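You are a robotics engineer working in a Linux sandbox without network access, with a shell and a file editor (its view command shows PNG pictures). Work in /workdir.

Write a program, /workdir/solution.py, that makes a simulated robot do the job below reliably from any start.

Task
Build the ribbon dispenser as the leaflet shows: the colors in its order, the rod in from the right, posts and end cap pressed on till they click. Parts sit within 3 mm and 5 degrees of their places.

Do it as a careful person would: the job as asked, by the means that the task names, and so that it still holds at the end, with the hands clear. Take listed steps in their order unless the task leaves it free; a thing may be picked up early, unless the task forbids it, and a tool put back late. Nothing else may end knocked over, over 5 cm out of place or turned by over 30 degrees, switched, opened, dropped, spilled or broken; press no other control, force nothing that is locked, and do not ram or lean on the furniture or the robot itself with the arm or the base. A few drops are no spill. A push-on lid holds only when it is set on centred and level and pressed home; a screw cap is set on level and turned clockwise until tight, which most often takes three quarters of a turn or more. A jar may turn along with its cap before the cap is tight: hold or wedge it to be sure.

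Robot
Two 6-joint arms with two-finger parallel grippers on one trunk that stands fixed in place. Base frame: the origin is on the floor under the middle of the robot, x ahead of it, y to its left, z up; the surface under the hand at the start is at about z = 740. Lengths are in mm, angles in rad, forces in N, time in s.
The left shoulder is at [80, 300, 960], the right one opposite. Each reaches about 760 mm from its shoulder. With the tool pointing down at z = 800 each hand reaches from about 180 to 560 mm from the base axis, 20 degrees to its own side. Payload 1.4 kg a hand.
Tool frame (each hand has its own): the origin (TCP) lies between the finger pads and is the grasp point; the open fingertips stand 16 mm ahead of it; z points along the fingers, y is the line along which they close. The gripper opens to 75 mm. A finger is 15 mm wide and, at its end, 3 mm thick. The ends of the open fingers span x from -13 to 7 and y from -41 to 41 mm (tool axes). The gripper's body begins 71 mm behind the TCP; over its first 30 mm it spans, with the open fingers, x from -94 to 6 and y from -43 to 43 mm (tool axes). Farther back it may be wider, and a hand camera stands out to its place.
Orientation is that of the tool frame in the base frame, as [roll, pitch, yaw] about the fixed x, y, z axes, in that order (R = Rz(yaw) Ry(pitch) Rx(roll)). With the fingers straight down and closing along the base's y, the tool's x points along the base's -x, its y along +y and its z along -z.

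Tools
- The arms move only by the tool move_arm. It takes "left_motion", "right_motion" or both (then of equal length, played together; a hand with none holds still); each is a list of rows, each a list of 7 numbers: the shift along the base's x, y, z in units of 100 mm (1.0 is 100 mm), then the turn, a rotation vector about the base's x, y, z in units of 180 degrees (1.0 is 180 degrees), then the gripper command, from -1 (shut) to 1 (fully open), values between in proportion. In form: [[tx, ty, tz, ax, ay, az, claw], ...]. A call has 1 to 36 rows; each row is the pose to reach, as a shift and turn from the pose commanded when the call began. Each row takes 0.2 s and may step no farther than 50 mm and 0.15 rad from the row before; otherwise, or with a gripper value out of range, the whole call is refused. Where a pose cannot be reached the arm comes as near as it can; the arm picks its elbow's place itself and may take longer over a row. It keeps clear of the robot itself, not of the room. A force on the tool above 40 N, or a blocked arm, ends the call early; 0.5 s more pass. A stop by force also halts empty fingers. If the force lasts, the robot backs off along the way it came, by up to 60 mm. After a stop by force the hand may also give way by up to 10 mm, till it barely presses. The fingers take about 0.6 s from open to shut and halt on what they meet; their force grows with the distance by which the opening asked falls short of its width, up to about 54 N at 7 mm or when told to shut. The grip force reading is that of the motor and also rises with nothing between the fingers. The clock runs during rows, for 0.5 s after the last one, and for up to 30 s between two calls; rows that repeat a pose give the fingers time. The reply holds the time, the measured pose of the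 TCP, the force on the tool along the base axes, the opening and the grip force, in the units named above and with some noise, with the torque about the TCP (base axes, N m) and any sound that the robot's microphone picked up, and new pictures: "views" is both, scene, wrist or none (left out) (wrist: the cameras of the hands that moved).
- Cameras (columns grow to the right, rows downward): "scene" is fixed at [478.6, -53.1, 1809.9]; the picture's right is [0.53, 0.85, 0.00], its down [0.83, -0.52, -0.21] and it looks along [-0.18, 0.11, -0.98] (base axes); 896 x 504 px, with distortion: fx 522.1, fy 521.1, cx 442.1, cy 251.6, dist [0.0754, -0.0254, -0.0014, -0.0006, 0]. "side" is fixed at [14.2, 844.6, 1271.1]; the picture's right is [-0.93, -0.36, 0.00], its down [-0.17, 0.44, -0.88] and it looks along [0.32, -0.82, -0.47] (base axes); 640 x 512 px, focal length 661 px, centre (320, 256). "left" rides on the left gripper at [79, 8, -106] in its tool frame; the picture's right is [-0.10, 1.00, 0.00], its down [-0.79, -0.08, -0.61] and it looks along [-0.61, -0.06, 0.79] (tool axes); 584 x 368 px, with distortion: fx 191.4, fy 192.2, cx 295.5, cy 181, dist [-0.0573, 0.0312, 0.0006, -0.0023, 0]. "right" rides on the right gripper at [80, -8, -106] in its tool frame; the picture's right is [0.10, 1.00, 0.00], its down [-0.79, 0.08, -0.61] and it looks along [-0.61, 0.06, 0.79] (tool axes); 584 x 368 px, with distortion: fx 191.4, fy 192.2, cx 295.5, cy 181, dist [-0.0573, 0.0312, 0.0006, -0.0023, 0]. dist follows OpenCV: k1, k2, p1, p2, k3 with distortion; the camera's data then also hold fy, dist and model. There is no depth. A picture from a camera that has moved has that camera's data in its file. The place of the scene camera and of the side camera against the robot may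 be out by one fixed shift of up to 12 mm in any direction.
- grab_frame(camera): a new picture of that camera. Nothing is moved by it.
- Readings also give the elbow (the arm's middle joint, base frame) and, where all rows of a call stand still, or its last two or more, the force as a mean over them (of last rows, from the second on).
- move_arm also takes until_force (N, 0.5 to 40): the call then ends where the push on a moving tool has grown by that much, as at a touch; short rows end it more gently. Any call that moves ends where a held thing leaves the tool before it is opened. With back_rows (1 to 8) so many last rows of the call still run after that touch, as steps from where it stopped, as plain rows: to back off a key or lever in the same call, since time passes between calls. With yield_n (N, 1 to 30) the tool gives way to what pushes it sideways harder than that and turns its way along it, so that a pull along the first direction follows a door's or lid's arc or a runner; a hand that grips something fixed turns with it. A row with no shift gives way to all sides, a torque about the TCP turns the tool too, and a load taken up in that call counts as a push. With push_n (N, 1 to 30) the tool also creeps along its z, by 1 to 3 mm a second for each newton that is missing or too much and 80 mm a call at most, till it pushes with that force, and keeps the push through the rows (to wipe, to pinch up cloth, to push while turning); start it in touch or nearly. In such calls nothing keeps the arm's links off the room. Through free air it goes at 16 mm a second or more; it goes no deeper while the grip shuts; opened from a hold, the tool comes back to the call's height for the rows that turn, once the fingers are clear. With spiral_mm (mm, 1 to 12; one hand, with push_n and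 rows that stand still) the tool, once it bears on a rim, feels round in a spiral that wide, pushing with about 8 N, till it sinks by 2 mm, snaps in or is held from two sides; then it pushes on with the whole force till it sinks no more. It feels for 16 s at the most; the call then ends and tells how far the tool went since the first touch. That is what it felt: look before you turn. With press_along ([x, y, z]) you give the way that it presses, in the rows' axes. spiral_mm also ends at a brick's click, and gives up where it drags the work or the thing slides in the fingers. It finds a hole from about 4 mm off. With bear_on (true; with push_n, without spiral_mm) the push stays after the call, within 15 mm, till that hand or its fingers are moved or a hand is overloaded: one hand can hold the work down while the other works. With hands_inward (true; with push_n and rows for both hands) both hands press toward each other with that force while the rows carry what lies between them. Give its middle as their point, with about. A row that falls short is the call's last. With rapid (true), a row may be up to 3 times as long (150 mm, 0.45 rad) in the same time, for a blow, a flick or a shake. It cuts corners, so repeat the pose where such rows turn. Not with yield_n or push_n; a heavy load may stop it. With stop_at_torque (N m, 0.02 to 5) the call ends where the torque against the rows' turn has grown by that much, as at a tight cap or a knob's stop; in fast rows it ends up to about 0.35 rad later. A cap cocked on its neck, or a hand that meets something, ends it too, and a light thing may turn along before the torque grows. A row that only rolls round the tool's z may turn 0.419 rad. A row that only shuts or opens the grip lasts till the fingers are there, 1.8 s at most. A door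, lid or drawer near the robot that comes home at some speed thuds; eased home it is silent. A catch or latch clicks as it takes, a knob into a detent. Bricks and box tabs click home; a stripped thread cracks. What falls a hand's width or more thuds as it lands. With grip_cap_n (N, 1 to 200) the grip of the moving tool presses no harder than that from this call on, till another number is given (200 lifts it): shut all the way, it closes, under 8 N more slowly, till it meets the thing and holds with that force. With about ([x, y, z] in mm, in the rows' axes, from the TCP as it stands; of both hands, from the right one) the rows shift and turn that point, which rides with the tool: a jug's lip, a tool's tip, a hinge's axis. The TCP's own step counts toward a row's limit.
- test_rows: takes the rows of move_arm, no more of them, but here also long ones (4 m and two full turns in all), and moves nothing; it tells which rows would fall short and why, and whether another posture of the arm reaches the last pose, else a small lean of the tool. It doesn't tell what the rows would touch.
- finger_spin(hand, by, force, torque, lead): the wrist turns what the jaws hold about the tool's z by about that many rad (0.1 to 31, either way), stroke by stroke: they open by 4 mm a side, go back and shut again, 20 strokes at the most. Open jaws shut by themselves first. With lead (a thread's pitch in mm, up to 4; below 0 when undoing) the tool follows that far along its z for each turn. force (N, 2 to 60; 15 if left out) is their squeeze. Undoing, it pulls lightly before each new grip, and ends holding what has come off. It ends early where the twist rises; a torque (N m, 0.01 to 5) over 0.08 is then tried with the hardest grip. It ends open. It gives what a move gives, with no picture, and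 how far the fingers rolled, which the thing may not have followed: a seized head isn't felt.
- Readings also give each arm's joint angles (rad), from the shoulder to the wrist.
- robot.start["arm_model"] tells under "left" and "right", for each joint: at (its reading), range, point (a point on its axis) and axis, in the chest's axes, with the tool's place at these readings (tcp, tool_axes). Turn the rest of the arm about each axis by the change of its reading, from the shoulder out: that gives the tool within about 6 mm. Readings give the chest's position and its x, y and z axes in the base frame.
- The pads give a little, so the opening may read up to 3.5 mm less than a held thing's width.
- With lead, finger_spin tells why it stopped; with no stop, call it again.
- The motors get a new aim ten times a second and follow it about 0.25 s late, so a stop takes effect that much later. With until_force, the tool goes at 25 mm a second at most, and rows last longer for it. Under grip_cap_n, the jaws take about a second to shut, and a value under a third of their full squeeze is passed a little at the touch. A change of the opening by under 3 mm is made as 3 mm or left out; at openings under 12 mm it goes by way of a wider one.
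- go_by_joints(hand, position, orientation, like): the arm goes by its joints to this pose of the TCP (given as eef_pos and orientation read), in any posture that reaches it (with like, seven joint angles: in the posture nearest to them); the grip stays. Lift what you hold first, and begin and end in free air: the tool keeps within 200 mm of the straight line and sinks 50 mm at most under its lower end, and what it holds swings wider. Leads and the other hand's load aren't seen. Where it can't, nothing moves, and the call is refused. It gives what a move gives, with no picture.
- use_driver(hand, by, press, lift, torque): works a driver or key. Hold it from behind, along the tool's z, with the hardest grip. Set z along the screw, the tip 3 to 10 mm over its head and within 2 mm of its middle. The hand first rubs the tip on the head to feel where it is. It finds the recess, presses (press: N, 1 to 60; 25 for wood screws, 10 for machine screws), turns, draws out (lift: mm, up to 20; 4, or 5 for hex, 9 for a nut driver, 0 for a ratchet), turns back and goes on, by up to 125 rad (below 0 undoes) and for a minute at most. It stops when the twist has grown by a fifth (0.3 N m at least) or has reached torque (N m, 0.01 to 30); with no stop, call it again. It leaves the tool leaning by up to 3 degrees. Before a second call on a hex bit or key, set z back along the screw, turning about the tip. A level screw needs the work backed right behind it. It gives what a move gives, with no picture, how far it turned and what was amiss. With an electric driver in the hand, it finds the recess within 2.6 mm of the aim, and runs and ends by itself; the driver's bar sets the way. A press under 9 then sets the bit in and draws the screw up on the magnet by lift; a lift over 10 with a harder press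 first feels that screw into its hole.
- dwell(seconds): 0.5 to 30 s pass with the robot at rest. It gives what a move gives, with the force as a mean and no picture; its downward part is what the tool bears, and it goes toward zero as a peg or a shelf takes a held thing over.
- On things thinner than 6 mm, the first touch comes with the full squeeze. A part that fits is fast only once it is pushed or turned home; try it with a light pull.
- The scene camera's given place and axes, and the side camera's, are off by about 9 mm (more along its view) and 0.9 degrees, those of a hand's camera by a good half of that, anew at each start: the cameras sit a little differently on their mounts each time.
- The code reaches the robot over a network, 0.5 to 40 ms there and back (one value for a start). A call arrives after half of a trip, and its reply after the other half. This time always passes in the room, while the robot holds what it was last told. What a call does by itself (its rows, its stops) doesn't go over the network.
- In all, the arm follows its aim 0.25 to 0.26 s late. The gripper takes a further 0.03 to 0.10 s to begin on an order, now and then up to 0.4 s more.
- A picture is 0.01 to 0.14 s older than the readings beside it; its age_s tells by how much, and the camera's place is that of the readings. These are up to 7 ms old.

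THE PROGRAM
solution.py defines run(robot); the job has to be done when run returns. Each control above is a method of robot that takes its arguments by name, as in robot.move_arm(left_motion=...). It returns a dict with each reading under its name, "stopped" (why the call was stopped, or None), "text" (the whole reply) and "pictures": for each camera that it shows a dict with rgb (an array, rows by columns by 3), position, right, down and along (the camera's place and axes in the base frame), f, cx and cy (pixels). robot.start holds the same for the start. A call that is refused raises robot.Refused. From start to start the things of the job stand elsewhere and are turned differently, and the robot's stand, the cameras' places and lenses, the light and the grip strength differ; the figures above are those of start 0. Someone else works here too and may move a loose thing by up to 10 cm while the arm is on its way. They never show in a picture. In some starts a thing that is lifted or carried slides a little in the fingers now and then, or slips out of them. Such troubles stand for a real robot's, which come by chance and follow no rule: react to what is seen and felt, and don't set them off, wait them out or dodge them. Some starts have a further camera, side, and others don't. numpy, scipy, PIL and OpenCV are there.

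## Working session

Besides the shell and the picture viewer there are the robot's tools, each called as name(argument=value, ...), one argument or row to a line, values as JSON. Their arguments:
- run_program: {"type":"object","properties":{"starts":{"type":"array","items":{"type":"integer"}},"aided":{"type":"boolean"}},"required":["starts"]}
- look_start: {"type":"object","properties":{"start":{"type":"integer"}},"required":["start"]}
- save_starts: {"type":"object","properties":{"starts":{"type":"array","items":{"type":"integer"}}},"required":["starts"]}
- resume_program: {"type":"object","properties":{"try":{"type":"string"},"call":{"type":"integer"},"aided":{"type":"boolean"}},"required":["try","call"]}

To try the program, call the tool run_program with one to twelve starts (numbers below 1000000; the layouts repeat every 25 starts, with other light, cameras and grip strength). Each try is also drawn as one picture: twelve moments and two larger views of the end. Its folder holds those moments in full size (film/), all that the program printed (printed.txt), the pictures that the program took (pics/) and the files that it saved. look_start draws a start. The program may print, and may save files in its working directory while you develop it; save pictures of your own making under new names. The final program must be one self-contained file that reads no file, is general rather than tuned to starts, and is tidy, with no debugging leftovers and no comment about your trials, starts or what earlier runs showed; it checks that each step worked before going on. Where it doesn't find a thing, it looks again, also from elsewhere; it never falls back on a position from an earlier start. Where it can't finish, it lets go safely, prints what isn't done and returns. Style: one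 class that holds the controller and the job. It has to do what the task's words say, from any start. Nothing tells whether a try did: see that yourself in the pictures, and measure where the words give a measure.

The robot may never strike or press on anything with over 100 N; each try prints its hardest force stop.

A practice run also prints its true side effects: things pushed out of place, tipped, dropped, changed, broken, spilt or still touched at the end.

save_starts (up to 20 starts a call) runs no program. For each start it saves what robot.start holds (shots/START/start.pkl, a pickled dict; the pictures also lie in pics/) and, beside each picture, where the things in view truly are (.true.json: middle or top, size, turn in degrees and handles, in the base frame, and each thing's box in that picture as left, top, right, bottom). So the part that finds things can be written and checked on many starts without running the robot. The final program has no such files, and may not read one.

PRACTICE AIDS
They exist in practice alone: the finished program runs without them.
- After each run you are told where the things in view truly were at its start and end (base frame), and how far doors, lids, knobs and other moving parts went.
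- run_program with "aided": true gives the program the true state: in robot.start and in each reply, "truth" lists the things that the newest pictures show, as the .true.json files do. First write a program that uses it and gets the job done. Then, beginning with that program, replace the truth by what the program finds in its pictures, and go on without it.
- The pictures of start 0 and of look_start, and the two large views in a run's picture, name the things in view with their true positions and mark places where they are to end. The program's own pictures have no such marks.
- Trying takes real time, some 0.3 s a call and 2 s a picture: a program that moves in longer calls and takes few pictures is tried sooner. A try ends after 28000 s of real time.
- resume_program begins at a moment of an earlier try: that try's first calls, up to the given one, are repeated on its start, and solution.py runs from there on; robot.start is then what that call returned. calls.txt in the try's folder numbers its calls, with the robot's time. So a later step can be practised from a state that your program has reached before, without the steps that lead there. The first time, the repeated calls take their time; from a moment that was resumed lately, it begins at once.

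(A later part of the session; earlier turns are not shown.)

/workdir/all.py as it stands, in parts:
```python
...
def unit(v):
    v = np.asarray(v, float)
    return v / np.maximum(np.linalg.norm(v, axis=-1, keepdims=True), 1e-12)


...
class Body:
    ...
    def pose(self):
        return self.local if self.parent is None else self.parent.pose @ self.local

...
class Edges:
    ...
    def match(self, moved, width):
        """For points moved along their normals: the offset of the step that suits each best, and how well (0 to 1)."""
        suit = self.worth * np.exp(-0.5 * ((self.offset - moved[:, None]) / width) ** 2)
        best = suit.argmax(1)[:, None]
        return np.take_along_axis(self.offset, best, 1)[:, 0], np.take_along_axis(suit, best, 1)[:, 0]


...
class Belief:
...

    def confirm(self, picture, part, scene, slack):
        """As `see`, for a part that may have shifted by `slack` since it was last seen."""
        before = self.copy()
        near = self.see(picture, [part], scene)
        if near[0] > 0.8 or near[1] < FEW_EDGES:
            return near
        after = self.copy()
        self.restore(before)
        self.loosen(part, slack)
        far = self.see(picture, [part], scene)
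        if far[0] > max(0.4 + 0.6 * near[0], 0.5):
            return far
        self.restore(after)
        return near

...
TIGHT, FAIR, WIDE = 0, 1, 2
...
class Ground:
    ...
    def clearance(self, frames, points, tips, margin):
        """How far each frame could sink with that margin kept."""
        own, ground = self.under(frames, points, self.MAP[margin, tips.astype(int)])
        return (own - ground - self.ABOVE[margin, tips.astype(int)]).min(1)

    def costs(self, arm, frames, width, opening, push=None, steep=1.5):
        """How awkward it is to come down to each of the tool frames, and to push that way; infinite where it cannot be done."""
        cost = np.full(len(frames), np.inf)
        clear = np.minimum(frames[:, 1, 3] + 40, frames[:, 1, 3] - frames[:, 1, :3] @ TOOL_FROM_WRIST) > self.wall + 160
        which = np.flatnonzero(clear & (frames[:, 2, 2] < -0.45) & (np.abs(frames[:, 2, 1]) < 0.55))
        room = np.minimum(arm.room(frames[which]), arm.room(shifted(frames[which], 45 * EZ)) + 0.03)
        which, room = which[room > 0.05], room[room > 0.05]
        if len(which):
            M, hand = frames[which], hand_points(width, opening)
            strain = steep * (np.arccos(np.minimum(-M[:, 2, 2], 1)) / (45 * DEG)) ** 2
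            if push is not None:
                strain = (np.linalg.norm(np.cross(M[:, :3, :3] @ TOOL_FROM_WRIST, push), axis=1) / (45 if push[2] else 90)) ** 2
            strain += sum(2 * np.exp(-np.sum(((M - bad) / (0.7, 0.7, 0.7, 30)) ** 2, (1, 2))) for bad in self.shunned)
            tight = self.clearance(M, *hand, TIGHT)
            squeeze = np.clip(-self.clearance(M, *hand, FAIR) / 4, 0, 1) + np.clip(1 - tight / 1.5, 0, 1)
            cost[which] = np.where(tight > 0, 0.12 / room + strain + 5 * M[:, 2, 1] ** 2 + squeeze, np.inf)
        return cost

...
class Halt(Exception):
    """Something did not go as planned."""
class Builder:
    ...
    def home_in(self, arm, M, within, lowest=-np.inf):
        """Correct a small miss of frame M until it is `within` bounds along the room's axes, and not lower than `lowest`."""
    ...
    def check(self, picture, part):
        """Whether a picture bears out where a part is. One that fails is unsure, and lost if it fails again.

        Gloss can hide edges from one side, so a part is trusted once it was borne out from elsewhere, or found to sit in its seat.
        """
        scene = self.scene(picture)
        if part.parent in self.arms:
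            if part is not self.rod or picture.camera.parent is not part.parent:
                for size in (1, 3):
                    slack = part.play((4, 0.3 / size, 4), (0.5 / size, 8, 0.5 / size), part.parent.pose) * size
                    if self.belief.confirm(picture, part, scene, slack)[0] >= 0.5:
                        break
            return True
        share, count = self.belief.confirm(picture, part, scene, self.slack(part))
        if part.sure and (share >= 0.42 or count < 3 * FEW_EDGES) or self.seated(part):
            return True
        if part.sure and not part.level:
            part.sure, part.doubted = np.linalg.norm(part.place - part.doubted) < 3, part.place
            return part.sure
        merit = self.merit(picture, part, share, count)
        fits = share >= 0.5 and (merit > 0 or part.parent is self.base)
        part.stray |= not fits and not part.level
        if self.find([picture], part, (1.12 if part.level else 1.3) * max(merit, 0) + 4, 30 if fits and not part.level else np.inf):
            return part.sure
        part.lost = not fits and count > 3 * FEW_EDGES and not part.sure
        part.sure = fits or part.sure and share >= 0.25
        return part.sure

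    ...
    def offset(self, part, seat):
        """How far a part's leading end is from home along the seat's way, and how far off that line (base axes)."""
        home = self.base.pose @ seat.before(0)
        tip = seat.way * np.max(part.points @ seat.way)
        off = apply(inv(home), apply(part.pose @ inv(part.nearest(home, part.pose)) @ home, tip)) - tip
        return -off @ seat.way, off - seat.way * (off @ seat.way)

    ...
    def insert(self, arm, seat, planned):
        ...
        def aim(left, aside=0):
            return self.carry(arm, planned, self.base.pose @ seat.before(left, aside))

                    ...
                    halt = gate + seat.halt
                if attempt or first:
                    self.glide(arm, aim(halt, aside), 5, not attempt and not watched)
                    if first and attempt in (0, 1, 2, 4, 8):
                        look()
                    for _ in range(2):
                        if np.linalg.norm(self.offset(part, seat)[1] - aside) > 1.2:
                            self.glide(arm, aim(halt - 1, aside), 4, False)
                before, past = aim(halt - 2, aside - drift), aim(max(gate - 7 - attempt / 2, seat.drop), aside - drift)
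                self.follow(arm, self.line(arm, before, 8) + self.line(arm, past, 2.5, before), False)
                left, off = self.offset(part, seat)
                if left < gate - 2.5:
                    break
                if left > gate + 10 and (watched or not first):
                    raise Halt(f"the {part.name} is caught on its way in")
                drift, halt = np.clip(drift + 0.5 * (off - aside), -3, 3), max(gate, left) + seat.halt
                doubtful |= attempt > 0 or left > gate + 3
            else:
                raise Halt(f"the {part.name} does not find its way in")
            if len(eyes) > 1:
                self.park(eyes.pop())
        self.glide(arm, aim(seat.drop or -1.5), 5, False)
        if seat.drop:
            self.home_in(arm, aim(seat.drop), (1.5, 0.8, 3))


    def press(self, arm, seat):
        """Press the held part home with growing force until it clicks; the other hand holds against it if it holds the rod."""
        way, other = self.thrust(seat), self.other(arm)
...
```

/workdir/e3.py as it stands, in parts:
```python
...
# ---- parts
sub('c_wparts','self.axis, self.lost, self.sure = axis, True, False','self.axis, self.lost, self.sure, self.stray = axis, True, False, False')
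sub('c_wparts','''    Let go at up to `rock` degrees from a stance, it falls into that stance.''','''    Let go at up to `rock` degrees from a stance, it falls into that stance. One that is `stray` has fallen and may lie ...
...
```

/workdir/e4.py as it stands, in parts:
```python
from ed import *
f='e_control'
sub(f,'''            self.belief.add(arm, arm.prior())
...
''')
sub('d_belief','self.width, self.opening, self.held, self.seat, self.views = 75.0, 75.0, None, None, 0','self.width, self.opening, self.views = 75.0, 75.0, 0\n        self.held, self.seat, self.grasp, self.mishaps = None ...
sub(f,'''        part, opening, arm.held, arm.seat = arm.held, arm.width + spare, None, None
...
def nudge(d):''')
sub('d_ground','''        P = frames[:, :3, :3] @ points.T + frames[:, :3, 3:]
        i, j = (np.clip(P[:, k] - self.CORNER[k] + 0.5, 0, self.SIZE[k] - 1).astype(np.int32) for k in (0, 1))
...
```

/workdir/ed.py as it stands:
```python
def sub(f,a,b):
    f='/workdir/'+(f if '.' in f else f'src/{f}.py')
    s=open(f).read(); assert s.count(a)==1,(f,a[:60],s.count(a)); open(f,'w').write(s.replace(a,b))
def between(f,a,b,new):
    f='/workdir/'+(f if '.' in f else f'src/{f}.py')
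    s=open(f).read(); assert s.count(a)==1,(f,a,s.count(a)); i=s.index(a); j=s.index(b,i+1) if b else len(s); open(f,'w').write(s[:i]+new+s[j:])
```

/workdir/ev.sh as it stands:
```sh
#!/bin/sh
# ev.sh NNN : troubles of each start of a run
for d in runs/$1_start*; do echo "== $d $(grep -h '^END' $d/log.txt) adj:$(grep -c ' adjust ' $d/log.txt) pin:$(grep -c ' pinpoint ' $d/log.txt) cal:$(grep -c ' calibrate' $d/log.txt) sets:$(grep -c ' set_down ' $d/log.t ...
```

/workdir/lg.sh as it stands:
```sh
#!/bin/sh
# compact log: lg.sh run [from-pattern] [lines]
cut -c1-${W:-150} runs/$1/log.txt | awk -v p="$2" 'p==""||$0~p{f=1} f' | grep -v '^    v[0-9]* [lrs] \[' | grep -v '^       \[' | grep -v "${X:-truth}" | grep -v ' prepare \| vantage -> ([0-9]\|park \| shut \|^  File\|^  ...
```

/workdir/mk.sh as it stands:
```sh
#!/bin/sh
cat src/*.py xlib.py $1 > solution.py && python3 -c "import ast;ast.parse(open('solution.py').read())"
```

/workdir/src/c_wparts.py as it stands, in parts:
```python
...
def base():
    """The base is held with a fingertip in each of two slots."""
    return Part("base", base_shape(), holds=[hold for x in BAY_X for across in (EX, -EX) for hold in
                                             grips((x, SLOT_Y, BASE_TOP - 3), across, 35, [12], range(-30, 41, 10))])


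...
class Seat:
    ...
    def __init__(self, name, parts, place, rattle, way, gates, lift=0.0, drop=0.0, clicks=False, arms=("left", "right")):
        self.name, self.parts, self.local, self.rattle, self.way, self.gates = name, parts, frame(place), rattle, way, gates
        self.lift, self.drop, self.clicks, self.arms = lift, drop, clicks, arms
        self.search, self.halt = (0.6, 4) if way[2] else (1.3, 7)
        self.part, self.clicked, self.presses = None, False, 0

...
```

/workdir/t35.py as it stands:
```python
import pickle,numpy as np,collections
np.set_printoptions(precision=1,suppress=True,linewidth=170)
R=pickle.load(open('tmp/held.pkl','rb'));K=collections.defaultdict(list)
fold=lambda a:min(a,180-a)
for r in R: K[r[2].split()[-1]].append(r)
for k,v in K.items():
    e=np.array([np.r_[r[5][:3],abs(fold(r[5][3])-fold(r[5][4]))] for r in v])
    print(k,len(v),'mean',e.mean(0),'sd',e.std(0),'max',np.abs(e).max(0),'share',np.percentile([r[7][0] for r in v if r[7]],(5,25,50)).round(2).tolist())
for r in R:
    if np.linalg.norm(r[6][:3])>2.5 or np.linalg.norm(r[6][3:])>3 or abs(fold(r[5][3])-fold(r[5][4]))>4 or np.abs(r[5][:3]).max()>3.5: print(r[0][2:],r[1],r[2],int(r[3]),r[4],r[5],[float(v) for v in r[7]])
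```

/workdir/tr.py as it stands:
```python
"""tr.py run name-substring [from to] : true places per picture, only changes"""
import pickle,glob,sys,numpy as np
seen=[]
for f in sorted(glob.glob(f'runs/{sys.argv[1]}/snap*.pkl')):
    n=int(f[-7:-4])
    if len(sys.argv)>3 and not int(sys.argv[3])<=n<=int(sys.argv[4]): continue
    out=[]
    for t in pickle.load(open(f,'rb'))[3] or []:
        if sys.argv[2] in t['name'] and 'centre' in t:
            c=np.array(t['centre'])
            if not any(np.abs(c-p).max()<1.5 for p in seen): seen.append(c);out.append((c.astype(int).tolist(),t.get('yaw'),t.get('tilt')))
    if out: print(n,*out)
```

```bash
cd /workdir && python3 - <<'E'
from ed import *
sub('d_belief','''    def confirm(self, picture, part, scene, slack):
        """As `see`, for a part that may have shifted by `slack` since it was last seen."""''','''    def confirm(self, picture, part, scene, slack, least=0.5):
        """As `see`, for a part that may have shifted by `slack` since it was last seen; that takes a share above `least`."""''')
sub('d_belief','max(0.4 + 0.6 * near[0], 0.5)','max(0.4 + 0.6 * near[0], least)')
sub('e_control','self.belief.confirm(picture, part, scene, slack)[0] >= 0.5:','self.belief.confirm(picture, part, scene, slack, 0.7)[0] >= 0.5:')
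sub('c_wparts','self.search, self.halt = (0.6, 4) if way[2] else (1.3, 7)','self.search, self.halt, self.probe = (0.6, 4, 7) if way[2] else (1.3, 7, 7 if clicks else 11)')
sub('e_control','max(gate - 7 - attempt / 2, seat.drop)','max(gate - seat.probe - attempt / 2, seat.drop)')
sub('e_control','''                if left < gate - 2.5:
                    break
''','''                bearing = -self.base.pose[:3, :3] @ seat.way @ self.reply[arm.name + "_contact_force"]
                if left < gate - seat.probe + (2.5 if bearing > 1.5 else 4.5):
                    break
''')
sub('e_control','''            self.home_in(arm, aim(seat.drop), (1.5, 0.8, 3))
''','''            self.home_in(arm, aim(seat.drop), (1.5, 0.8, 3))
        elif not seat.clicks and self.offset(part, seat)[0] > (2.5 if seat.way[2] else 7):
            part.stray = True
            raise Halt(f"the {part.name} jams short of its seat")
''')
sub('d_ground','''            tight = self.clearance(M, *hand, TIGHT)
''','''            strain += 4 * np.maximum(0.5 + M[:, 2, :3] @ unit(-arm.camera.local[:3, 3]), 0)
            tight = self.clearance(M, *hand, TIGHT)
''')
E
grep -n "Seat:" -A8 src/c_wparts.py | head -12; ./mk.sh
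```

```text
118:class Seat:
119-    """Where a part belongs, in the base's axes, and by how many mm and degrees it can `rattle` there.
120-
121-    It goes in along `way`, `lift` mm higher than it rests, and enters a hole at each of the `gates`, so many mm from home.
122-    It is let go `drop` mm from home, or pressed on if it `clicks`.
123-    """
124-
125-    def __init__(self, name, parts, place, rattle, way, gates, lift=0.0, drop=0.0, clicks=False, arms=("left", "right")):
126-        self.name, self.parts, self.local, self.rattle, self.way, self.gates = name, parts, frame(place), rattle, way, gates
```

run_program(
  starts=[11,2,5,9,13,15],
  aided=true,
)

```text
start 11: the program ran to its end; ended at 759 s after 428 calls; force stops 0; side effects: none; picture: runs/025_start11/film.png
truly, at the start (base frame, mm): dispenser base middle [463.0, -60.0, 758.0], turned -17.0 degrees; white divider middle [385.0, 345.0, 779.0], turned -93.0 degrees; white divider middle [383.0, 299.0, 779.0], turned -93.0 degrees; white divider middle [380.0, 253.0, 779.0], turned -93.0 degrees; white divider middle [378.0, 207.0, 779.0], turned -93.0 degrees; white divider middle [376.0, 161.0, 779.0], turned -93.0 degrees; pink ribbon spool middle [494.0, 215.0, 776.0], turned -3.0 degrees; green ribbon spool middle [491.0, 151.0, 776.0], turned -3.0 degrees; yellow ribbon spool middle [501.0, 343.0, 776.0], turned -3.0 degrees; purple ribbon spool middle [498.0, 279.0, 776.0], turned -3.0 degrees; spool rod middle [601.0, -323.0, 764.0], turned 177.0 degrees; dark guide bar middle [536.0, -319.0, 760.0], turned -93.0 degrees; rod end cap middle [457.0, -390.0, 759.0], turned -3.0 degrees; brass guide post middle [454.0, -219.0, 756.0], turned -9.0 degrees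; brass guide post middle [471.0, -278.0, 756.0], turned -116.0 degrees; spool board middle [435.0, 250.0, 750.0], turned -93.0 degrees
truly, at the end (base frame, mm): dispenser base middle [395.0, -21.0, 758.0], turned -87.0 degrees; white divider middle [419.0, -103.0, 785.0], turned -87.0 degrees; white divider middle [417.0, -62.0, 785.0], turned -87.0 degrees; white divider middle [415.0, -20.0, 785.0], turned -87.0 degrees; white divider middle [413.0, 23.0, 785.0], turned -87.0 degrees; white divider middle [411.0, 63.0, 785.0], turned -87.0 degrees; pink ribbon spool middle [412.0, 44.0, 794.0], turned 3.0 degrees; green ribbon spool middle [413.0, 3.0, 794.0], turned 3.0 degrees; yellow ribbon spool middle [416.0, -40.0, 794.0], turned 3.0 degrees; purple ribbon spool middle [418.0, -82.0, 794.0], turned 3.0 degrees; spool rod middle [415.0, -19.0, 794.0], turned -177.0 degrees; dark guide bar middle [348.0, -22.0, 791.0], turned -87.0 degrees; rod end cap middle [410.0, 82.0, 794.0], turned 3.0 degrees; brass guide post middle [352.0, -107.0, 781.0], turned 152.0 degrees; brass guide post middle [343.0, 61.0, 781.0], turned 132.0 degrees; rod board middle [531.0, -318.0, 752.0], turned -93.0 degrees
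The dispenser is built.

start 2: the program ran to its end; ended at 792 s after 490 calls; force stops 0; side effects: none; picture: runs/025_start2/film.png
truly, at the start (base frame, mm): dispenser base middle [420.0, -26.0, 758.0], turned -28.0 degrees; white divider middle [353.0, 377.0, 779.0], turned -103.0 degrees; white divider middle [343.0, 332.0, 779.0], turned -103.0 degrees; white divider middle [332.0, 288.0, 779.0], turned -103.0 degrees; white divider middle [322.0, 243.0, 779.0], turned -103.0 degrees; white divider middle [312.0, 198.0, 779.0], turned -103.0 degrees; pink ribbon spool middle [438.0, 230.0, 776.0], turned -13.0 degrees; green ribbon spool middle [424.0, 168.0, 776.0], turned -13.0 degrees; yellow ribbon spool middle [467.0, 355.0, 776.0], turned -13.0 degrees; purple ribbon spool middle [453.0, 293.0, 776.0], turned -13.0 degrees; spool rod middle [515.0, -312.0, 764.0], turned 176.0 degrees; dark guide bar middle [450.0, -306.0, 760.0], turned -94.0 degrees; rod end cap middle [369.0, -375.0, 759.0], turned -5.0 degrees; brass guide post middle [381.0, -220.0, 763.0], turned 86.0 degrees; brass guide post middle [361.0, -285.0, 756.0], turned 5.0 degrees; spool board middle [386.0, 275.0, 750.0], turned -103.0 degrees
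truly, at the end (base frame, mm): dispenser base middle [400.0, -5.0, 758.0], turned -88.0 degrees; white divider middle [422.0, -88.0, 785.0], turned -88.0 degrees; white divider middle [421.0, -47.0, 785.0], turned -88.0 degrees; white divider middle [420.0, -4.0, 785.0], turned -88.0 degrees; white divider middle [418.0, 38.0, 785.0], turned -88.0 degrees; white divider middle [417.0, 79.0, 785.0], turned -88.0 degrees; pink ribbon spool middle [418.0, 58.0, 794.0], turned 2.0 degrees; green ribbon spool middle [420.0, 17.0, 794.0], turned 2.0 degrees; yellow ribbon spool middle [421.0, -25.0, 794.0], turned 2.0 degrees; purple ribbon spool middle [422.0, -65.0, 794.0], turned 2.0 degrees; spool rod middle [419.0, -4.0, 794.0], turned -178.0 degrees; dark guide bar middle [352.0, -6.0, 791.0], turned 91.0 degrees; rod end cap middle [416.0, 97.0, 794.0], turned -178.0 degrees; brass guide post middle [350.0, 78.0, 781.0], turned 147.0 degrees; brass guide post middle [354.0, -90.0, 781.0], turned 69.0 degrees; rod board middle [446.0, -306.0, 752.0], turned -94.0 degrees
The dispenser is built.

start 5: the program ran to its end; ended at 663 s after 386 calls; force stops 0; side effects: none; picture: runs/025_start5/film.png
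truly, at the start (base frame, mm): dispenser base middle [448.0, 0.0, 758.0], turned 166.0 degrees; white divider middle [352.0, 403.0, 779.0], turned -77.0 degrees; white divider middle [363.0, 359.0, 779.0], turned -77.0 degrees; white divider middle [374.0, 314.0, 779.0], turned -77.0 degrees; white divider middle [384.0, 269.0, 779.0], turned -77.0 degrees; white divider middle [395.0, 224.0, 779.0], turned -77.0 degrees; pink ribbon spool middle [494.0, 310.0, 776.0], turned 13.0 degrees; green ribbon spool middle [509.0, 247.0, 776.0], turned 13.0 degrees; yellow ribbon spool middle [464.0, 434.0, 776.0], turned 13.0 degrees; purple ribbon spool middle [479.0, 372.0, 776.0], turned 13.0 degrees; spool rod middle [549.0, -281.0, 764.0], turned 169.0 degrees; dark guide bar middle [485.0, -268.0, 760.0], turned -101.0 degrees; rod end cap middle [396.0, -327.0, 759.0], turned -11.0 degrees; brass guide post middle [393.0, -186.0, 756.0], turned -45.0 degrees; brass guide post middle [441.0, -212.0, 756.0], turned 168.0 degrees; spool board middle [427.0, 327.0, 750.0], turned -77.0 degrees
truly, at the end (base frame, mm): dispenser base middle [381.0, 23.0, 758.0], turned -91.0 degrees; white divider middle [399.0, -62.0, 785.0], turned -91.0 degrees; white divider middle [400.0, -19.0, 785.0], turned -91.0 degrees; white divider middle [401.0, 22.0, 785.0], turned -91.0 degrees; white divider middle [401.0, 64.0, 785.0], turned -91.0 degrees; white divider middle [402.0, 106.0, 785.0], turned -91.0 degrees; pink ribbon spool middle [402.0, 85.0, 794.0], turned 179.0 degrees; green ribbon spool middle [401.0, 43.0, 794.0], turned 1.0 degrees; yellow ribbon spool middle [400.0, 1.0, 794.0], turned -1.0 degrees; purple ribbon spool middle [400.0, -39.0, 794.0], turned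 -1.0 degrees; spool rod middle [400.0, 22.0, 794.0], turned 179.0 degrees; dark guide bar middle [332.0, 24.0, 791.0], turned -91.0 degrees; rod end cap middle [402.0, 123.0, 794.0], turned -1.0 degrees; brass guide post middle [331.0, -60.0, 781.0], turned 94.0 degrees; brass guide post middle [335.0, 108.0, 781.0], turned -13.0 degrees; rod board middle [481.0, -267.0, 752.0], turned -101.0 degrees
The dispenser is built.

start 9: the program ran to its end; ended at 790 s after 450 calls; force stops 0; side effects: none; picture: runs/025_start9/film.png
truly, at the start (base frame, mm): dispenser base middle [494.0, 25.0, 758.0], turned 146.0 degrees; white divider middle [326.0, 391.0, 779.0], turned -87.0 degrees; white divider middle [329.0, 346.0, 779.0], turned -87.0 degrees; white divider middle [331.0, 300.0, 779.0], turned -87.0 degrees; white divider middle [334.0, 254.0, 779.0], turned -87.0 degrees; white divider middle [336.0, 208.0, 779.0], turned -87.0 degrees; pink ribbon spool middle [449.0, 274.0, 776.0], turned 3.0 degrees; green ribbon spool middle [452.0, 210.0, 776.0], turned 3.0 degrees; yellow ribbon spool middle [441.0, 402.0, 776.0], turned 3.0 degrees; purple ribbon spool middle [445.0, 338.0, 776.0], turned 3.0 degrees; spool rod middle [518.0, -291.0, 764.0], turned -168.0 degrees; dark guide bar middle [453.0, -303.0, 760.0], turned -78.0 degrees; rod end cap middle [394.0, -391.0, 759.0], turned 12.0 degrees; brass guide post middle [341.0, -237.0, 756.0], turned 115.0 degrees; brass guide post middle [378.0, -288.0, 756.0], turned -86.0 degrees; spool board middle [386.0, 303.0, 750.0], turned -87.0 degrees
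truly, at the end (base frame, mm): dispenser base middle [391.0, 6.0, 758.0], turned -90.0 degrees; white divider middle [410.0, -77.0, 785.0], turned -90.0 degrees; white divider middle [410.0, -36.0, 785.0], turned -90.0 degrees; white divider middle [410.0, 6.0, 785.0], turned -90.0 degrees; white divider middle [410.0, 48.0, 785.0], turned -90.0 degrees; white divider middle [411.0, 90.0, 785.0], turned -90.0 degrees; pink ribbon spool middle [411.0, 71.0, 794.0], turned 0.0 degrees; green ribbon spool middle [412.0, 28.0, 794.0], turned 180.0 degrees; yellow ribbon spool middle [409.0, -14.0, 794.0], turned 0.0 degrees; purple ribbon spool middle [410.0, -54.0, 794.0], turned 0.0 degrees; spool rod middle [410.0, 7.0, 794.0], turned 180.0 degrees; dark guide bar middle [343.0, 6.0, 791.0], turned 90.0 degrees; rod end cap middle [410.0, 108.0, 794.0], turned 0.0 degrees; brass guide post middle [343.0, 91.0, 781.0], turned -53.0 degrees; brass guide post middle [342.0, -77.0, 781.0], turned -40.0 degrees; spool board middle [386.0, 303.0, 750.0], turned -87.0 degrees
Stopped, because there is no room to put the bar down.
Not done: bar

start 13: the program ran to its end; ended at 796 s after 422 calls; force stops 0; side effects: none; picture: runs/025_start13/film.png
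truly, at the start (base frame, mm): dispenser base middle [448.0, -2.0, 758.0], turned 16.0 degrees; white divider middle [346.0, 361.0, 779.0], turned -81.0 degrees; white divider middle [353.0, 316.0, 779.0], turned -81.0 degrees; white divider middle [361.0, 271.0, 779.0], turned -81.0 degrees; white divider middle [368.0, 225.0, 779.0], turned -81.0 degrees; white divider middle [375.0, 180.0, 779.0], turned -81.0 degrees; pink ribbon spool middle [480.0, 258.0, 776.0], turned 9.0 degrees; green ribbon spool middle [490.0, 195.0, 776.0], turned 9.0 degrees; yellow ribbon spool middle [459.0, 384.0, 776.0], turned 9.0 degrees; purple ribbon spool middle [470.0, 321.0, 776.0], turned 9.0 degrees; spool rod middle [549.0, -317.0, 764.0], turned -174.0 degrees; dark guide bar middle [484.0, -322.0, 760.0], turned -84.0 degrees; rod end cap middle [416.0, -404.0, 759.0], turned 5.0 degrees; brass guide post middle [375.0, -221.0, 756.0], turned 133.0 degrees; brass guide post middle [429.0, -279.0, 756.0], turned 164.0 degrees; rod board middle [479.0, -323.0, 752.0], turned -84.0 degrees
truly, at the end (base frame, mm): dispenser base middle [391.0, 2.0, 758.0], turned -90.0 degrees; white divider middle [411.0, -82.0, 785.0], turned -90.0 degrees; white divider middle [411.0, -40.0, 785.0], turned -90.0 degrees; white divider middle [411.0, 2.0, 785.0], turned -90.0 degrees; white divider middle [411.0, 45.0, 785.0], turned -90.0 degrees; white divider middle [411.0, 86.0, 785.0], turned -90.0 degrees; pink ribbon spool middle [411.0, 65.0, 794.0], turned 0.0 degrees; green ribbon spool middle [412.0, 23.0, 794.0], turned 180.0 degrees; yellow ribbon spool middle [411.0, -17.0, 794.0], turned 1.0 degrees; purple ribbon spool middle [411.0, -60.0, 794.0], turned 1.0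 degrees; spool rod middle [410.0, 2.0, 794.0], turned -180.0 degrees; dark guide bar middle [344.0, 2.0, 791.0], turned 90.0 degrees; rod end cap middle [410.0, 103.0, 794.0], turned 0.0 degrees; brass guide post middle [343.0, -82.0, 781.0], turned -140.0 degrees; brass guide post middle [344.0, 86.0, 781.0], turned -41.0 degrees; rod board middle [478.0, -323.0, 752.0], turned -85.0 degrees
Not done: end cap

start 15: the program ran to its end; ended at 719 s after 372 calls; force stops 0; side effects: none; picture: runs/025_start15/film.png
truly, at the start (base frame, mm): dispenser base middle [414.0, 189.0, 758.0], turned 26.0 degrees; white divider middle [350.0, 543.0, 779.0], turned -74.0 degrees; white divider middle [363.0, 498.0, 779.0], turned -74.0 degrees; white divider middle [376.0, 454.0, 779.0], turned -74.0 degrees; white divider middle [388.0, 410.0, 779.0], turned -74.0 degrees; white divider middle [401.0, 366.0, 779.0], turned -74.0 degrees; pink ribbon spool middle [496.0, 455.0, 776.0], turned 16.0 degrees; green ribbon spool middle [514.0, 394.0, 776.0], turned 16.0 degrees; yellow ribbon spool middle [461.0, 578.0, 776.0], turned 16.0 degrees; purple ribbon spool middle [478.0, 517.0, 776.0], turned 16.0 degrees; spool rod middle [535.0, -89.0, 764.0], turned -162.0 degrees; dark guide bar middle [473.0, -108.0, 760.0], turned -72.0 degrees; rod end cap middle [424.0, -203.0, 759.0], turned 18.0 degrees; brass guide post middle [400.0, -38.0, 756.0], turned -95.0 degrees; brass guide post middle [432.0, -93.0, 756.0], turned 48.0 degrees; rod board middle [468.0, -110.0, 752.0], turned -72.0 degrees
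truly, at the end (base frame, mm): dispenser base middle [360.0, 138.0, 758.0], turned -87.0 degrees; white divider middle [384.0, 55.0, 785.0], turned -87.0 degrees; white divider middle [381.0, 98.0, 785.0], turned -87.0 degrees; white divider middle [379.0, 140.0, 785.0], turned -87.0 degrees; white divider middle [377.0, 182.0, 785.0], turned -87.0 degrees; white divider middle [374.0, 222.0, 785.0], turned -87.0 degrees; pink ribbon spool middle [376.0, 203.0, 794.0], turned -176.0 degrees; green ribbon spool middle [378.0, 161.0, 794.0], turned -177.0 degrees; yellow ribbon spool middle [382.0, 119.0, 794.0], turned -177.0 degrees; purple ribbon spool middle [383.0, 77.0, 794.0], turned -177.0 degrees; spool rod middle [378.0, 139.0, 794.0], turned -177.0 degrees; dark guide bar middle [312.0, 136.0, 791.0], turned -87.0 degrees; rod end cap middle [372.0, 240.0, 794.0], turned 5.0 degrees; brass guide post middle [307.0, 219.0, 781.0], turned 110.0 degrees; brass guide post middle [317.0, 52.0, 781.0], turned -132.0 degrees; spool board middle [429.0, 469.0, 750.0], turned -74.0 degrees
The dispenser is built.
```

```bash
cd /workdir; ./ev.sh 025; grep -h "misfit end cap" runs/025_start13/log.txt | tail -1;  X=zzz W=130 ./lg.sh 025_start9 "fit bar" 40 | grep -v "truth brass\|truth spool"; cat > t36.py <<'E'
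import glob,re,sys,collections
S=collections.defaultdict(list)
for f in sorted(sum((glob.glob(f'runs/{r}_start*/log.txt') for r in sys.argv[1:]),[])):
    cur=last=None
    for l in open(f):
        m=re.match(r'\d+ \d+s (\w+) (.*)',l)
        if m and m[1]=='insert': cur=m[2].split()[1];last=None
        elif m and m[1] in('fit','inspect') :
            if cur in('divider','bar','rod') and last: S[cur].append(last)
            cur=None
        m=re.match(r' +off (\S+) .* F \[(.*)\]',l)
        if m: last=(float(m[1]),float(m[2].split()[2]))
for k in S: print(k,' '.join(f'{a:.1f}/{b:.0f}' for a,b in sorted(S[k])))
E
python3 t36.py 025
```

```text
== runs/025_start11 END 14 93 pictures, cpu 100 odd [25, 22] adj:2 pin:0 cal:1 sets:4
HALT the end cap has slid in the fingers
HALT the end cap does not sit right
== runs/025_start13 END 14 95 pictures, cpu 115 odd [19, 32] adj:2 pin:2 cal:1 sets:4
HALT the fingers did not close on the end cap
== runs/025_start15 END 14 82 pictures, cpu 93 odd [16, 17] adj:1 pin:0 cal:1 sets:3
== runs/025_start2 END 14 113 pictures, cpu 95 odd [13, 15] adj:0 pin:0 cal:1 sets:2
HALT the divider does not find its way in
HALT the bar jams short of its seat
== runs/025_start5 END 14 89 pictures, cpu 94 odd [17, 11] adj:0 pin:1 cal:1 sets:3
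HALT the divider jams short of its seat
== runs/025_start9 END 13 96 pictures, cpu 105 odd [27, 38] adj:0 pin:0 cal:1 sets:3
HALT the bar jams short of its seat
FAILED there is no room to put the bar down
    misfit end cap [ 1.3 -1.2  0.3] [ 0.  -5.5 -4.1] doubt [0.7 0.5 0.6 0.  2.  1.8]
385 691s fit bar
  plan -> (right <0 0 8|0 0 0> 18 <344 5 797|89 0 0> None) 0.0s
385 691s take right bar <0 0 8|0 0 0> 18 16
        truth dark guide bar [451, -302, 773] -79.0 1
        truth dark guide bar [343, 8, 833] 90.0 2
        truth dark guide bar [342, 8, 817] 90.0 1
393 711s insert right bar <344 5 797|89 0 0>
      off 28.7 [-0.5 -0.3  0. ]
        truth dark guide bar [342, 8, 803] 90.0 2
      off 15.5 [-0.1 -0.2  0. ]
        truth dark guide bar [342, 7, 792] 89.0 2
      off 3.6 [0.1 0.2 0. ]
      off 2.8 [-0.1 -0.1  0. ]
HALT the bar jams short of its seat
        truth dark guide bar [342, 7, 808] 90.0 1
400 720s fit bar
        truth dark guide bar [342, 6, 812] 89.0 1
403 722s insert right bar <344 8 795|89 1 0>
      off 23.5 [ 0.7 -0.3  0. ]
  vantage -> (inf None) 0.4s
        truth dark guide bar [345, 9, 803] 90.0 1
      off 15.0 [-1.7  1.9  0. ]
        truth dark guide bar [344, 7, 801] 89.0 1
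      off 13.4 [-0.4  1.6  0. ]
        truth dark guide bar [342, 6, 797] 89.0 1
      off 3.5 [-0.3 -0.3  0. ]
      off 2.7 [-0.2 -0.2  0. ]
414 734s fit bar
        truth dark guide bar [343, 8, 813] 90.0 1
417 736s insert right bar <344 8 795|89 1 0>
      off 24.9 [-0.3  0.5  0. ]
      off 15.9 [0.2 0.7 0. ]
      off 3.7 [0.3 0.4 0. ]
      off 3.1 [0.2 0.3 0. ]
426 746s put_aright
427 748s put_aright
428 749s put_aright
429 750s put_aright
430 752s put_aright
FAILED there is no room to put the bar down
divider -1.4/0 -1.2/1 -1.2/2 -1.0/-0 -1.0/0 -0.9/0 -0.8/0 -0.7/1 -0.6/0 -0.6/1 -0.6/1 -0.5/1 -0.5/2 -0.4/0 -0.4/1 -0.4/2 -0.3/0 -0.2/2 -0.2/2 -0.1/2 0.0/-0 -0.0/0 0.0/3 0.1/4 0.2/0 0.4/0 0.5/1 0.6/2 0.6/4 0.7/1 6.3/6 11.3/8 11.8/7
rod -1.0/-0 -1.0/0 -0.8/-0 -0.6/0 -0.1/-0 0.2/0
bar 2.7/3 2.8/1 3.3/1
```

```bash
cd /workdir && X=zzz W=120 ./lg.sh 025_start11 "fit end cap" 62 | grep -v "truth brass\|truth spool\|ribbon"; grep -h -B6 "did not close" runs/025_start13/log.txt | head -8 | cut -c1-170; grep -h " take .* end cap" runs/02[345]*/log.txt | awk '{print $4,$7,$8,$9,$10,$11,$12,$13,$14}' | sort | uniq -c
```

```text
248 445s fit end cap
  plan -> (right <0 0 11|0 0 0> 22 <352 -226 762|-73 0 0> <352 -226 750|-73 -180 si
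248 445s take right end cap <0 0 11|0 0 0> 22
        truth rod end cap [456, -390, 779] 4.0 90
253 460s set_down right <352 -226 762|-73 0 0> <352 -226 750|-73 -180 0>
        truth rod end cap [349, -228, 768] 39.0 90
        truth rod end cap [349, -227, 751] -23.0 90
        truth rod end cap [347, -227, 751] 16.0 90
    v64 find1 end cap False [ 349.2 -226.3  750.9] z [0.01, 0.0, 1.0] x [0.28, -0.96, -0.0] 0.6s [84, 83, 78] [112, 30]
  plan -> (left <-5 0 6|0 40 0> 22 <411 88 800|-86 39 0> None) 6.4s
259 468s take left end cap <-5 0 6|0 40 0> 22 16
        truth rod end cap [347, -229, 764] 17.0 90
        truth rod end cap [407, 119, 795] 11.0 89
        truth rod end cap [408, 119, 793] 9.0 89
269 497s take right rod <104 -5 4|0 -40 50> 22.0 13
275 507s insert left end cap <411 88 800|-86 39 0>
      off 38.6 [ 0.  -0.6 -1.6]
        truth rod end cap [408, 104, 793] 9.0 89
      off 23.3 [ 0.  -1.3 -4.2]
        truth rod end cap [407, 99, 794] -17.0 94
      off 19.0 [ 0.  -1.8 -2.6]
        truth rod end cap [408, 99, 796] -18.0 94
        truth rod end cap [412, 98, 793] -11.0 93
      off 17.0 [ 0.   2.9 -4. ]
        truth rod end cap [406, 102, 795] -18.0 94
HALT the end cap has slid in the fingers
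        truth rod end cap [406, 110, 796] -17.0 94
288 522s fit end cap
        truth rod end cap [406, 110, 827] -17.0 94
        truth rod end cap [407, 122, 796] -35.0 98
292 527s take right rod <104 -3 5|0 -40 29> 22.0 13
297 534s insert left end cap <411 91 802|-87 48 0>
      off 39.4 [ 0.  -0.9 -0.1]
        truth rod end cap [409, 120, 796] -35.0 98
        truth rod end cap [410, 106, 796] -37.0 99
      off 21.0 [ 0.   0.7 -0.6]
        truth rod end cap [408, 94, 795] -41.0 100
      off 9.2 [ 0.  -1.5 -1.4]
        truth rod end cap [409, 86, 794] -38.0 99
303 540s press left end cap
        truth rod end cap [410, 84, 794] -33.0 97
    misfit end cap [ 0. -0.  0.] [0. 0. 0.]
HALT the end cap does not sit right
320 565s fit end cap
  plan -> (left <-6 0 7|-180 -40 0> 22 <412 90 802|92 -39 0> None) 0.1s
320 565s take left end cap <-6 0 7|-180 -40 0> 22 9
324 576s take right rod <104 -2 6|0 -40 20> 22.0 13
329 583s insert left end cap <412 90 802|92 -39 0>
      off 1.7 [ 0.  -0.7 -0.8]
330 584s press left end cap
   ! 335 heard: snap
        truth rod end cap [411, 82, 795] 4.0 90
343 603s fit post
  plan -> (right <1 0 4|-160 10 0> 16 <346 61 785|142 10 0> None) 0.2s
343 603s take right post <1 0 4|-160 10 0> 16 16
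352 630s insert right post <346 61 785|142 10 0>
      off 30.0 [-0.9  0.2  0. ]
263 471s fit end cap
263 471s prepare end cap end cap
  plan -> (right <-5 0 9|yaw -180 lean -30 side 0> 22 <327 -229 758|yaw 79 lean 50 side 0> <329 -220 751|yaw -70 lean 90 side 0>) 8.2s
263 471s take right end cap <-5 0 9|yaw -180 lean -30 side 0> 22
    v65 r [end ] rod 9 bar9 end 9 
    shut 29.2 59.0
HALT the fingers did not close on the end cap
HALT the fingers did not close on the end cap
      1 left <-2 1 7|yaw -180 lean -19 side 9>
      1 left <-4 0 6|yaw -180 lean -30 side 0>
      1 left <-5 -1 9|yaw -180 lean -30 side -10>
      1 left <-5 -3 -5|yaw 0 lean 140 side -30>
      1 left <-5 0 6|yaw 0 lean 40 side 0>
      1 left <-5 0 9|yaw -180 lean -30 side 0>
      1 left <-5 1 8|yaw -180 lean -30 side 9>
      2 left <-5 1 9|yaw -180 lean -30 side 9>
      1 left <-6 -5 -4|yaw 0 lean 140 side -50>
      1 left <-6 -7 -2|yaw 0 lean 140 side -69>
      1 left <-6 0 7|yaw -180 lean -40 side 0>
      2 left <-8 0 9|yaw 0 lean 40 side 0>
      1 left <-9 0 -8|yaw 0 lean 130 side 0>
      1 left <-9 1 8|yaw 0 lean 50 side -10>
      1 right <-1 0 11|yaw -180 lean -10 side 0>
      1 right <-1 0 11|yaw 0 lean 10 side 0>
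      1 right <-2 0 12|yaw 0 lean 10 side 0>
      3 right <-5 0 9|yaw -180 lean -30 side 0>
      2 right <-6 0 11|yaw -180 lean -30 side 0>
      1 right <-9 0 8|yaw 0 lean 50 side 0>
      5 right <0 0 11|yaw 0 lean 0 side 0>
      1 right <4 0 12|yaw -180 lean 20 side 0>
```

```bash
cd /workdir && python3 t34.py 025 >/dev/null; python3 t35.py | cut -c1-150 | head -40
```

```text
divider 112 mean [0.6 0.3 0.2 0.7] sd [0.5 0.5 1.6 0.6] max [1.6 1.6 7.6 4.3] share [0.72, 0.79, 0.83]
spool 49 mean [ 0.4  0.6 -0.6  0.5] sd [0.4 0.9 0.9 0.3] max [1.4 2.4 3.3 1.5] share [0.68, 0.73, 0.76]
rod 32 mean [0.6 0.5 0.4 0.5] sd [0.6 0.8 1.  0.3] max [1.6 1.7 2.1 1. ] share [0.59, 0.73, 0.79]
cap 20 mean [ 0.2  0.  -1.7  1.7] sd [1.  0.5 0.8 2.5] max [3.2 0.9 3.2 8.4] share [0.55, 0.68, 0.78]
post 33 mean [ 0.1 -0.3 -0.5  0.8] sd [0.9 0.8 0.8 0.7] max [2.4 2.3 2.3 3.6] share [0.64, 0.71, 0.78]
bar 23 mean [1.  0.1 1.  0.7] sd [0.5 0.5 0.8 0.3] max [1.8 0.9 2.  1.8] share [0.8, 0.83, 0.86]
5_start11 68 end cap 1 [-1.3 -0.6  0.4 89.8 89. ] [-1.  -0.4 -1.5 95.  89. ] [0.55, 0.56]
5_start11 69 end cap 1 [-1.4  0.7 -1.9 90.1 94. ] [ 1.1 -0.1 -1.3 93.6 94. ] [0.83]
5_start11 70 end cap 1 [-0.9  0.3 -2.5 90.4 97. ] [ 1.   0.2 -1.7 91.4 97. ] [0.82]
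5_start11 72 end cap 1 [ 1.3 -0.4 -2.1 90.  98. ] [ 2.2 -0.3 -1.9 90.7 98. ] [0.78, 0.79]
5_start11 73 end cap 1 [ 1.8 -0.  -2.  90.  99. ] [ 3.2  0.2 -1.7 90.6 99. ] [0.87]
5_start15 40 yellow spool 1 [ 0.4  1.4  3.3 89.9 89. ] [ 0.5  2.4 -0.3 90.  89. ] [0.66, 0.76]
5_start5 14 divider 1 [-0.7 -0.2  7.9  0.2  5. ] [-0.1 -0.9  7.6  0.7  5. ] [0.84]
5_start5 15 divider 1 [-0.1 -0.9  7.4  0.3  4. ] [ 0.  -0.3  6.9  0.7  4. ] [0.71, 0.72]
5_start5 16 divider 1 [-0.2 -0.   7.7  0.3  3. ] [0.2 0.9 6.5 1.6 3. ] [0.72, 0.73]
5_start5 17 divider 1 [-0.   0.5  6.   0.2  1. ] [-0.4  0.4  6.   0.6  1. ] [0.83]
5_start5 18 divider 1 [-0.1  0.3  6.1  0.1  1. ] [-0.2 -0.9  5.6  0.3  1. ] [0.81]
5_start5 19 divider 0 [-0.2 -0.9  5.6  0.3  1. ] [-0.  -0.5  1.6  0.9  1. ] [0.76, 0.79]
```

```bash
cd /workdir && awk '/fit divider/{buf=""} {buf=buf"\n"$0} /HALT the divider does not/{print buf; exit}' runs/025_start2/log.txt | grep -v "vantage\|park\|prepare" | cut -c1-120 | head -70; python3 tr.py 025_start2 divider 8 60 | cut -c1-90 | tail -n +2 | head -40 | tr '\n' ' '; grep -n "glare" src/*.py | cut -c1-140
```

```text
94 156s fit divider
  plan -> (left <0 -3 20|yaw 90 lean 20 side 0> 6 <419 -44 805|yaw 1 lean 19 side 0> None) 0.0s
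94 156s take left divider <0 -3 20|yaw 90 lean 20 side 0> 6 16
    v26 l [divi] spoo9 base7 rod 7 purp8 yell8 pink8 gree8 divi9 divi9 rod5 divi9 divi9 bar9 divi7 
    shut 5.5 54.3
    v27 l [base,divi] base9 rod 9 spoo9 gree7 rod8 divi9 divi9 divi8 divi8 pink7 bar9 
102 173s insert left divider <419 -44 805|yaw 1 lean 19 side 0>
      off 36.5 [1.5 0.4 0. ] F [-1.4  2.3 -0.7]
    v28 l [base,divi] base9 rod 9 spoo9 gree7 rod6 divi8 divi9 divi9 divi8 bar8 pink10 
      off 17.1 [ 0.6 -0.2  0. ] F [ 0.3 -0.1  1.1]
      off 11.5 [1.3 0.5 0. ] F [ 0.2 -0.3  2.9]
    v29 l [base,divi] base8 rod 9 spoo9 gree7 rod6 divi9 divi9 divi8 divi9 bar8 
      off 12.1 [1.  0.1 0. ] F [ 0.  -0.4  0.3]
      off 10.6 [ 0.9 -0.5  0. ] F [-0.9  1.   0.4]
    v30 l [base,divi] base9 rod 8 spoo9 gree7 rod8 divi8 divi9 pink7 divi8 divi9 bar8 
    v31 r [base,divi] base7 base7 spoo7 rod 9 pink5 purp3 yell6 bar8 rod7 divi8 divi8 
    v32 l [base,divi] base9 rod 8 spoo9 gree7 rod6 divi8 divi9 divi8 divi9 pink10 bar9 
    v33 r [base,divi] base7 base7 spoo7 rod 9 pink5 purp3 yell6 bar8 rod7 divi8 
      off 13.6 [-0.5  0.1  0. ] F [ 0.7 -1.5 -0.5]
      off 11.9 [-1.   0.9  0. ] F [-0.3 -0.7  6.8]
      off 12.7 [-0.5  0.1  0. ] F [-0.8  0.1  0.2]
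      off 10.1 [0.7 0.2 0. ] F [-0.3  0.9  1.8]
    v34 l [base,divi] base9 rod 9 spoo9 gree7 rod6 divi8 divi9 divi8 divi9 bar8 pink10 
    v35 r [base,divi] base7 base7 spoo7 rod 8 pink4 purp3 yell6 bar9 rod7 divi9 
      off 12.5 [ 0.2 -0.6  0. ] F [-0.3  1.9  0.1]
      off 10.8 [0.5 0.3 0. ] F [ 0. -1.  5.]
      off 13.4 [-0.4 -0.7  0. ] F [ 0.  -0.3 -0.4]
      off 11.8 [-1.4 -0.3  0. ] F [-0.8 -0.4  7.3]
      off 13.5 [-0.6 -0.4  0. ] F [-1.5  1.4 -0.7]
      off 14.1 [-0.1  0.6  0. ] F [ 0.5  0.4 -0.7]
      off 10.5 [0.1 0.6 0. ] F [-0.8  0.   3.7]
      off 12.3 [ 0.3 -0.   0. ] F [-0.3  0.3  0. ]
      off 12.3 [ 0.9 -0.8  0. ] F [ 0.4 -1.2 -0.7]
      off 10.6 [ 0.7 -1.   0. ] F [0.5 1.1 6.6]
    v36 l [base,divi] base9 rod 9 spoo9 gree7 rod6 divi8 divi8 divi9 divi8 divi8 pink10 bar9 
    v37 r [base,divi] base7 base7 spoo7 rod 9 pink5 purp3 yell6 bar8 rod7 divi9 
      off 13.3 [-0.5 -1.8  0. ] F [-0.3  0.2 -0.5]
      off 13.1 [-0.4 -1.3  0. ] F [-1.2  0.  -0.2]
      off 10.8 [1.1 0.7 0. ] F [-0.4 -1.2  5.1]
      off 14.0 [ 1.2 -0.2  0. ] F [-1.3  1.2 -0.1]
      off 10.7 [1.1 0.4 0. ] F [ 0.2 -0.4  3.1]
      off 11.9 [1.5 0.5 0. ] F [ 1.  -0.7 -0.3]
      off 11.7 [1.5 0.2 0. ] F [ 1.2 -0.1 -0.6]
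      off 10.2 [1.3 0.2 0. ] F [-0.6 -1.1  7.7]
      off 13.5 [-0.2 -0.6  0. ] F [-1.2  1.   0.2]
      off 13.3 [-0.5 -0.4  0. ] F [-0.8  0.8 -0.1]
      off 11.3 [-0.7  1.1  0. ] F [-2.2 -1.   8.5]
HALT the divider does not find its way in
9 ([420, 79, 825], -89.0, 1) 10 ([416, 80, 801], -88.0, 1) 11 ([418, 80, 785], -88.0, 1) 13 ([419, 39, 824], -88.0, 0) 14 ([417, 39, 802], -89.0, 1) 15 ([418, 37, 802], -89.0, 1) 16 ([416, 38, 809], -89.0, 2) 18 ([420, 36, 804], -88.0, 1) 20 ([419, 38, 785], -88.0, 0) 22 ([421, -5, 824], -89.0, 0) 23 ([419, -4, 799], -88.0, 1) 25 ([420, -4, 785], -88.0, 0) 27 ([420, -46, 819], -89.0, 0) 28 ([420, -46, 801], -88.0, 0) 29 ([421, -47, 796], -88.0, 1) 30 ([418, -45, 805], -88.0, 3) 32 ([422, -45, 798], -87.0, 1) 36 ([419, -45, 798], -87.0, 1) 38 ([422, -44, 821], -87.0, 1) 39 ([422, -45, 801], -87.0, 1) 58 ([421, -47, 785], -88.0, 0) 60 ([422, -86, 823], -89.0, 0) src/c_view.py:67:    """A thing, a hand or a camera. `local` is its frame in that of its parent; `glare` is by how much reflections shift it
src/c_view.py:73:        self.glare = 0.25 * max((solid.girth for solid in self.solids), default=0)
src/d_belief.py:257:            blur = 0.08 + 0.15 * np.linalg.norm(M[:3, 3]) / edges.picture.focal[0] + body.glare
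```

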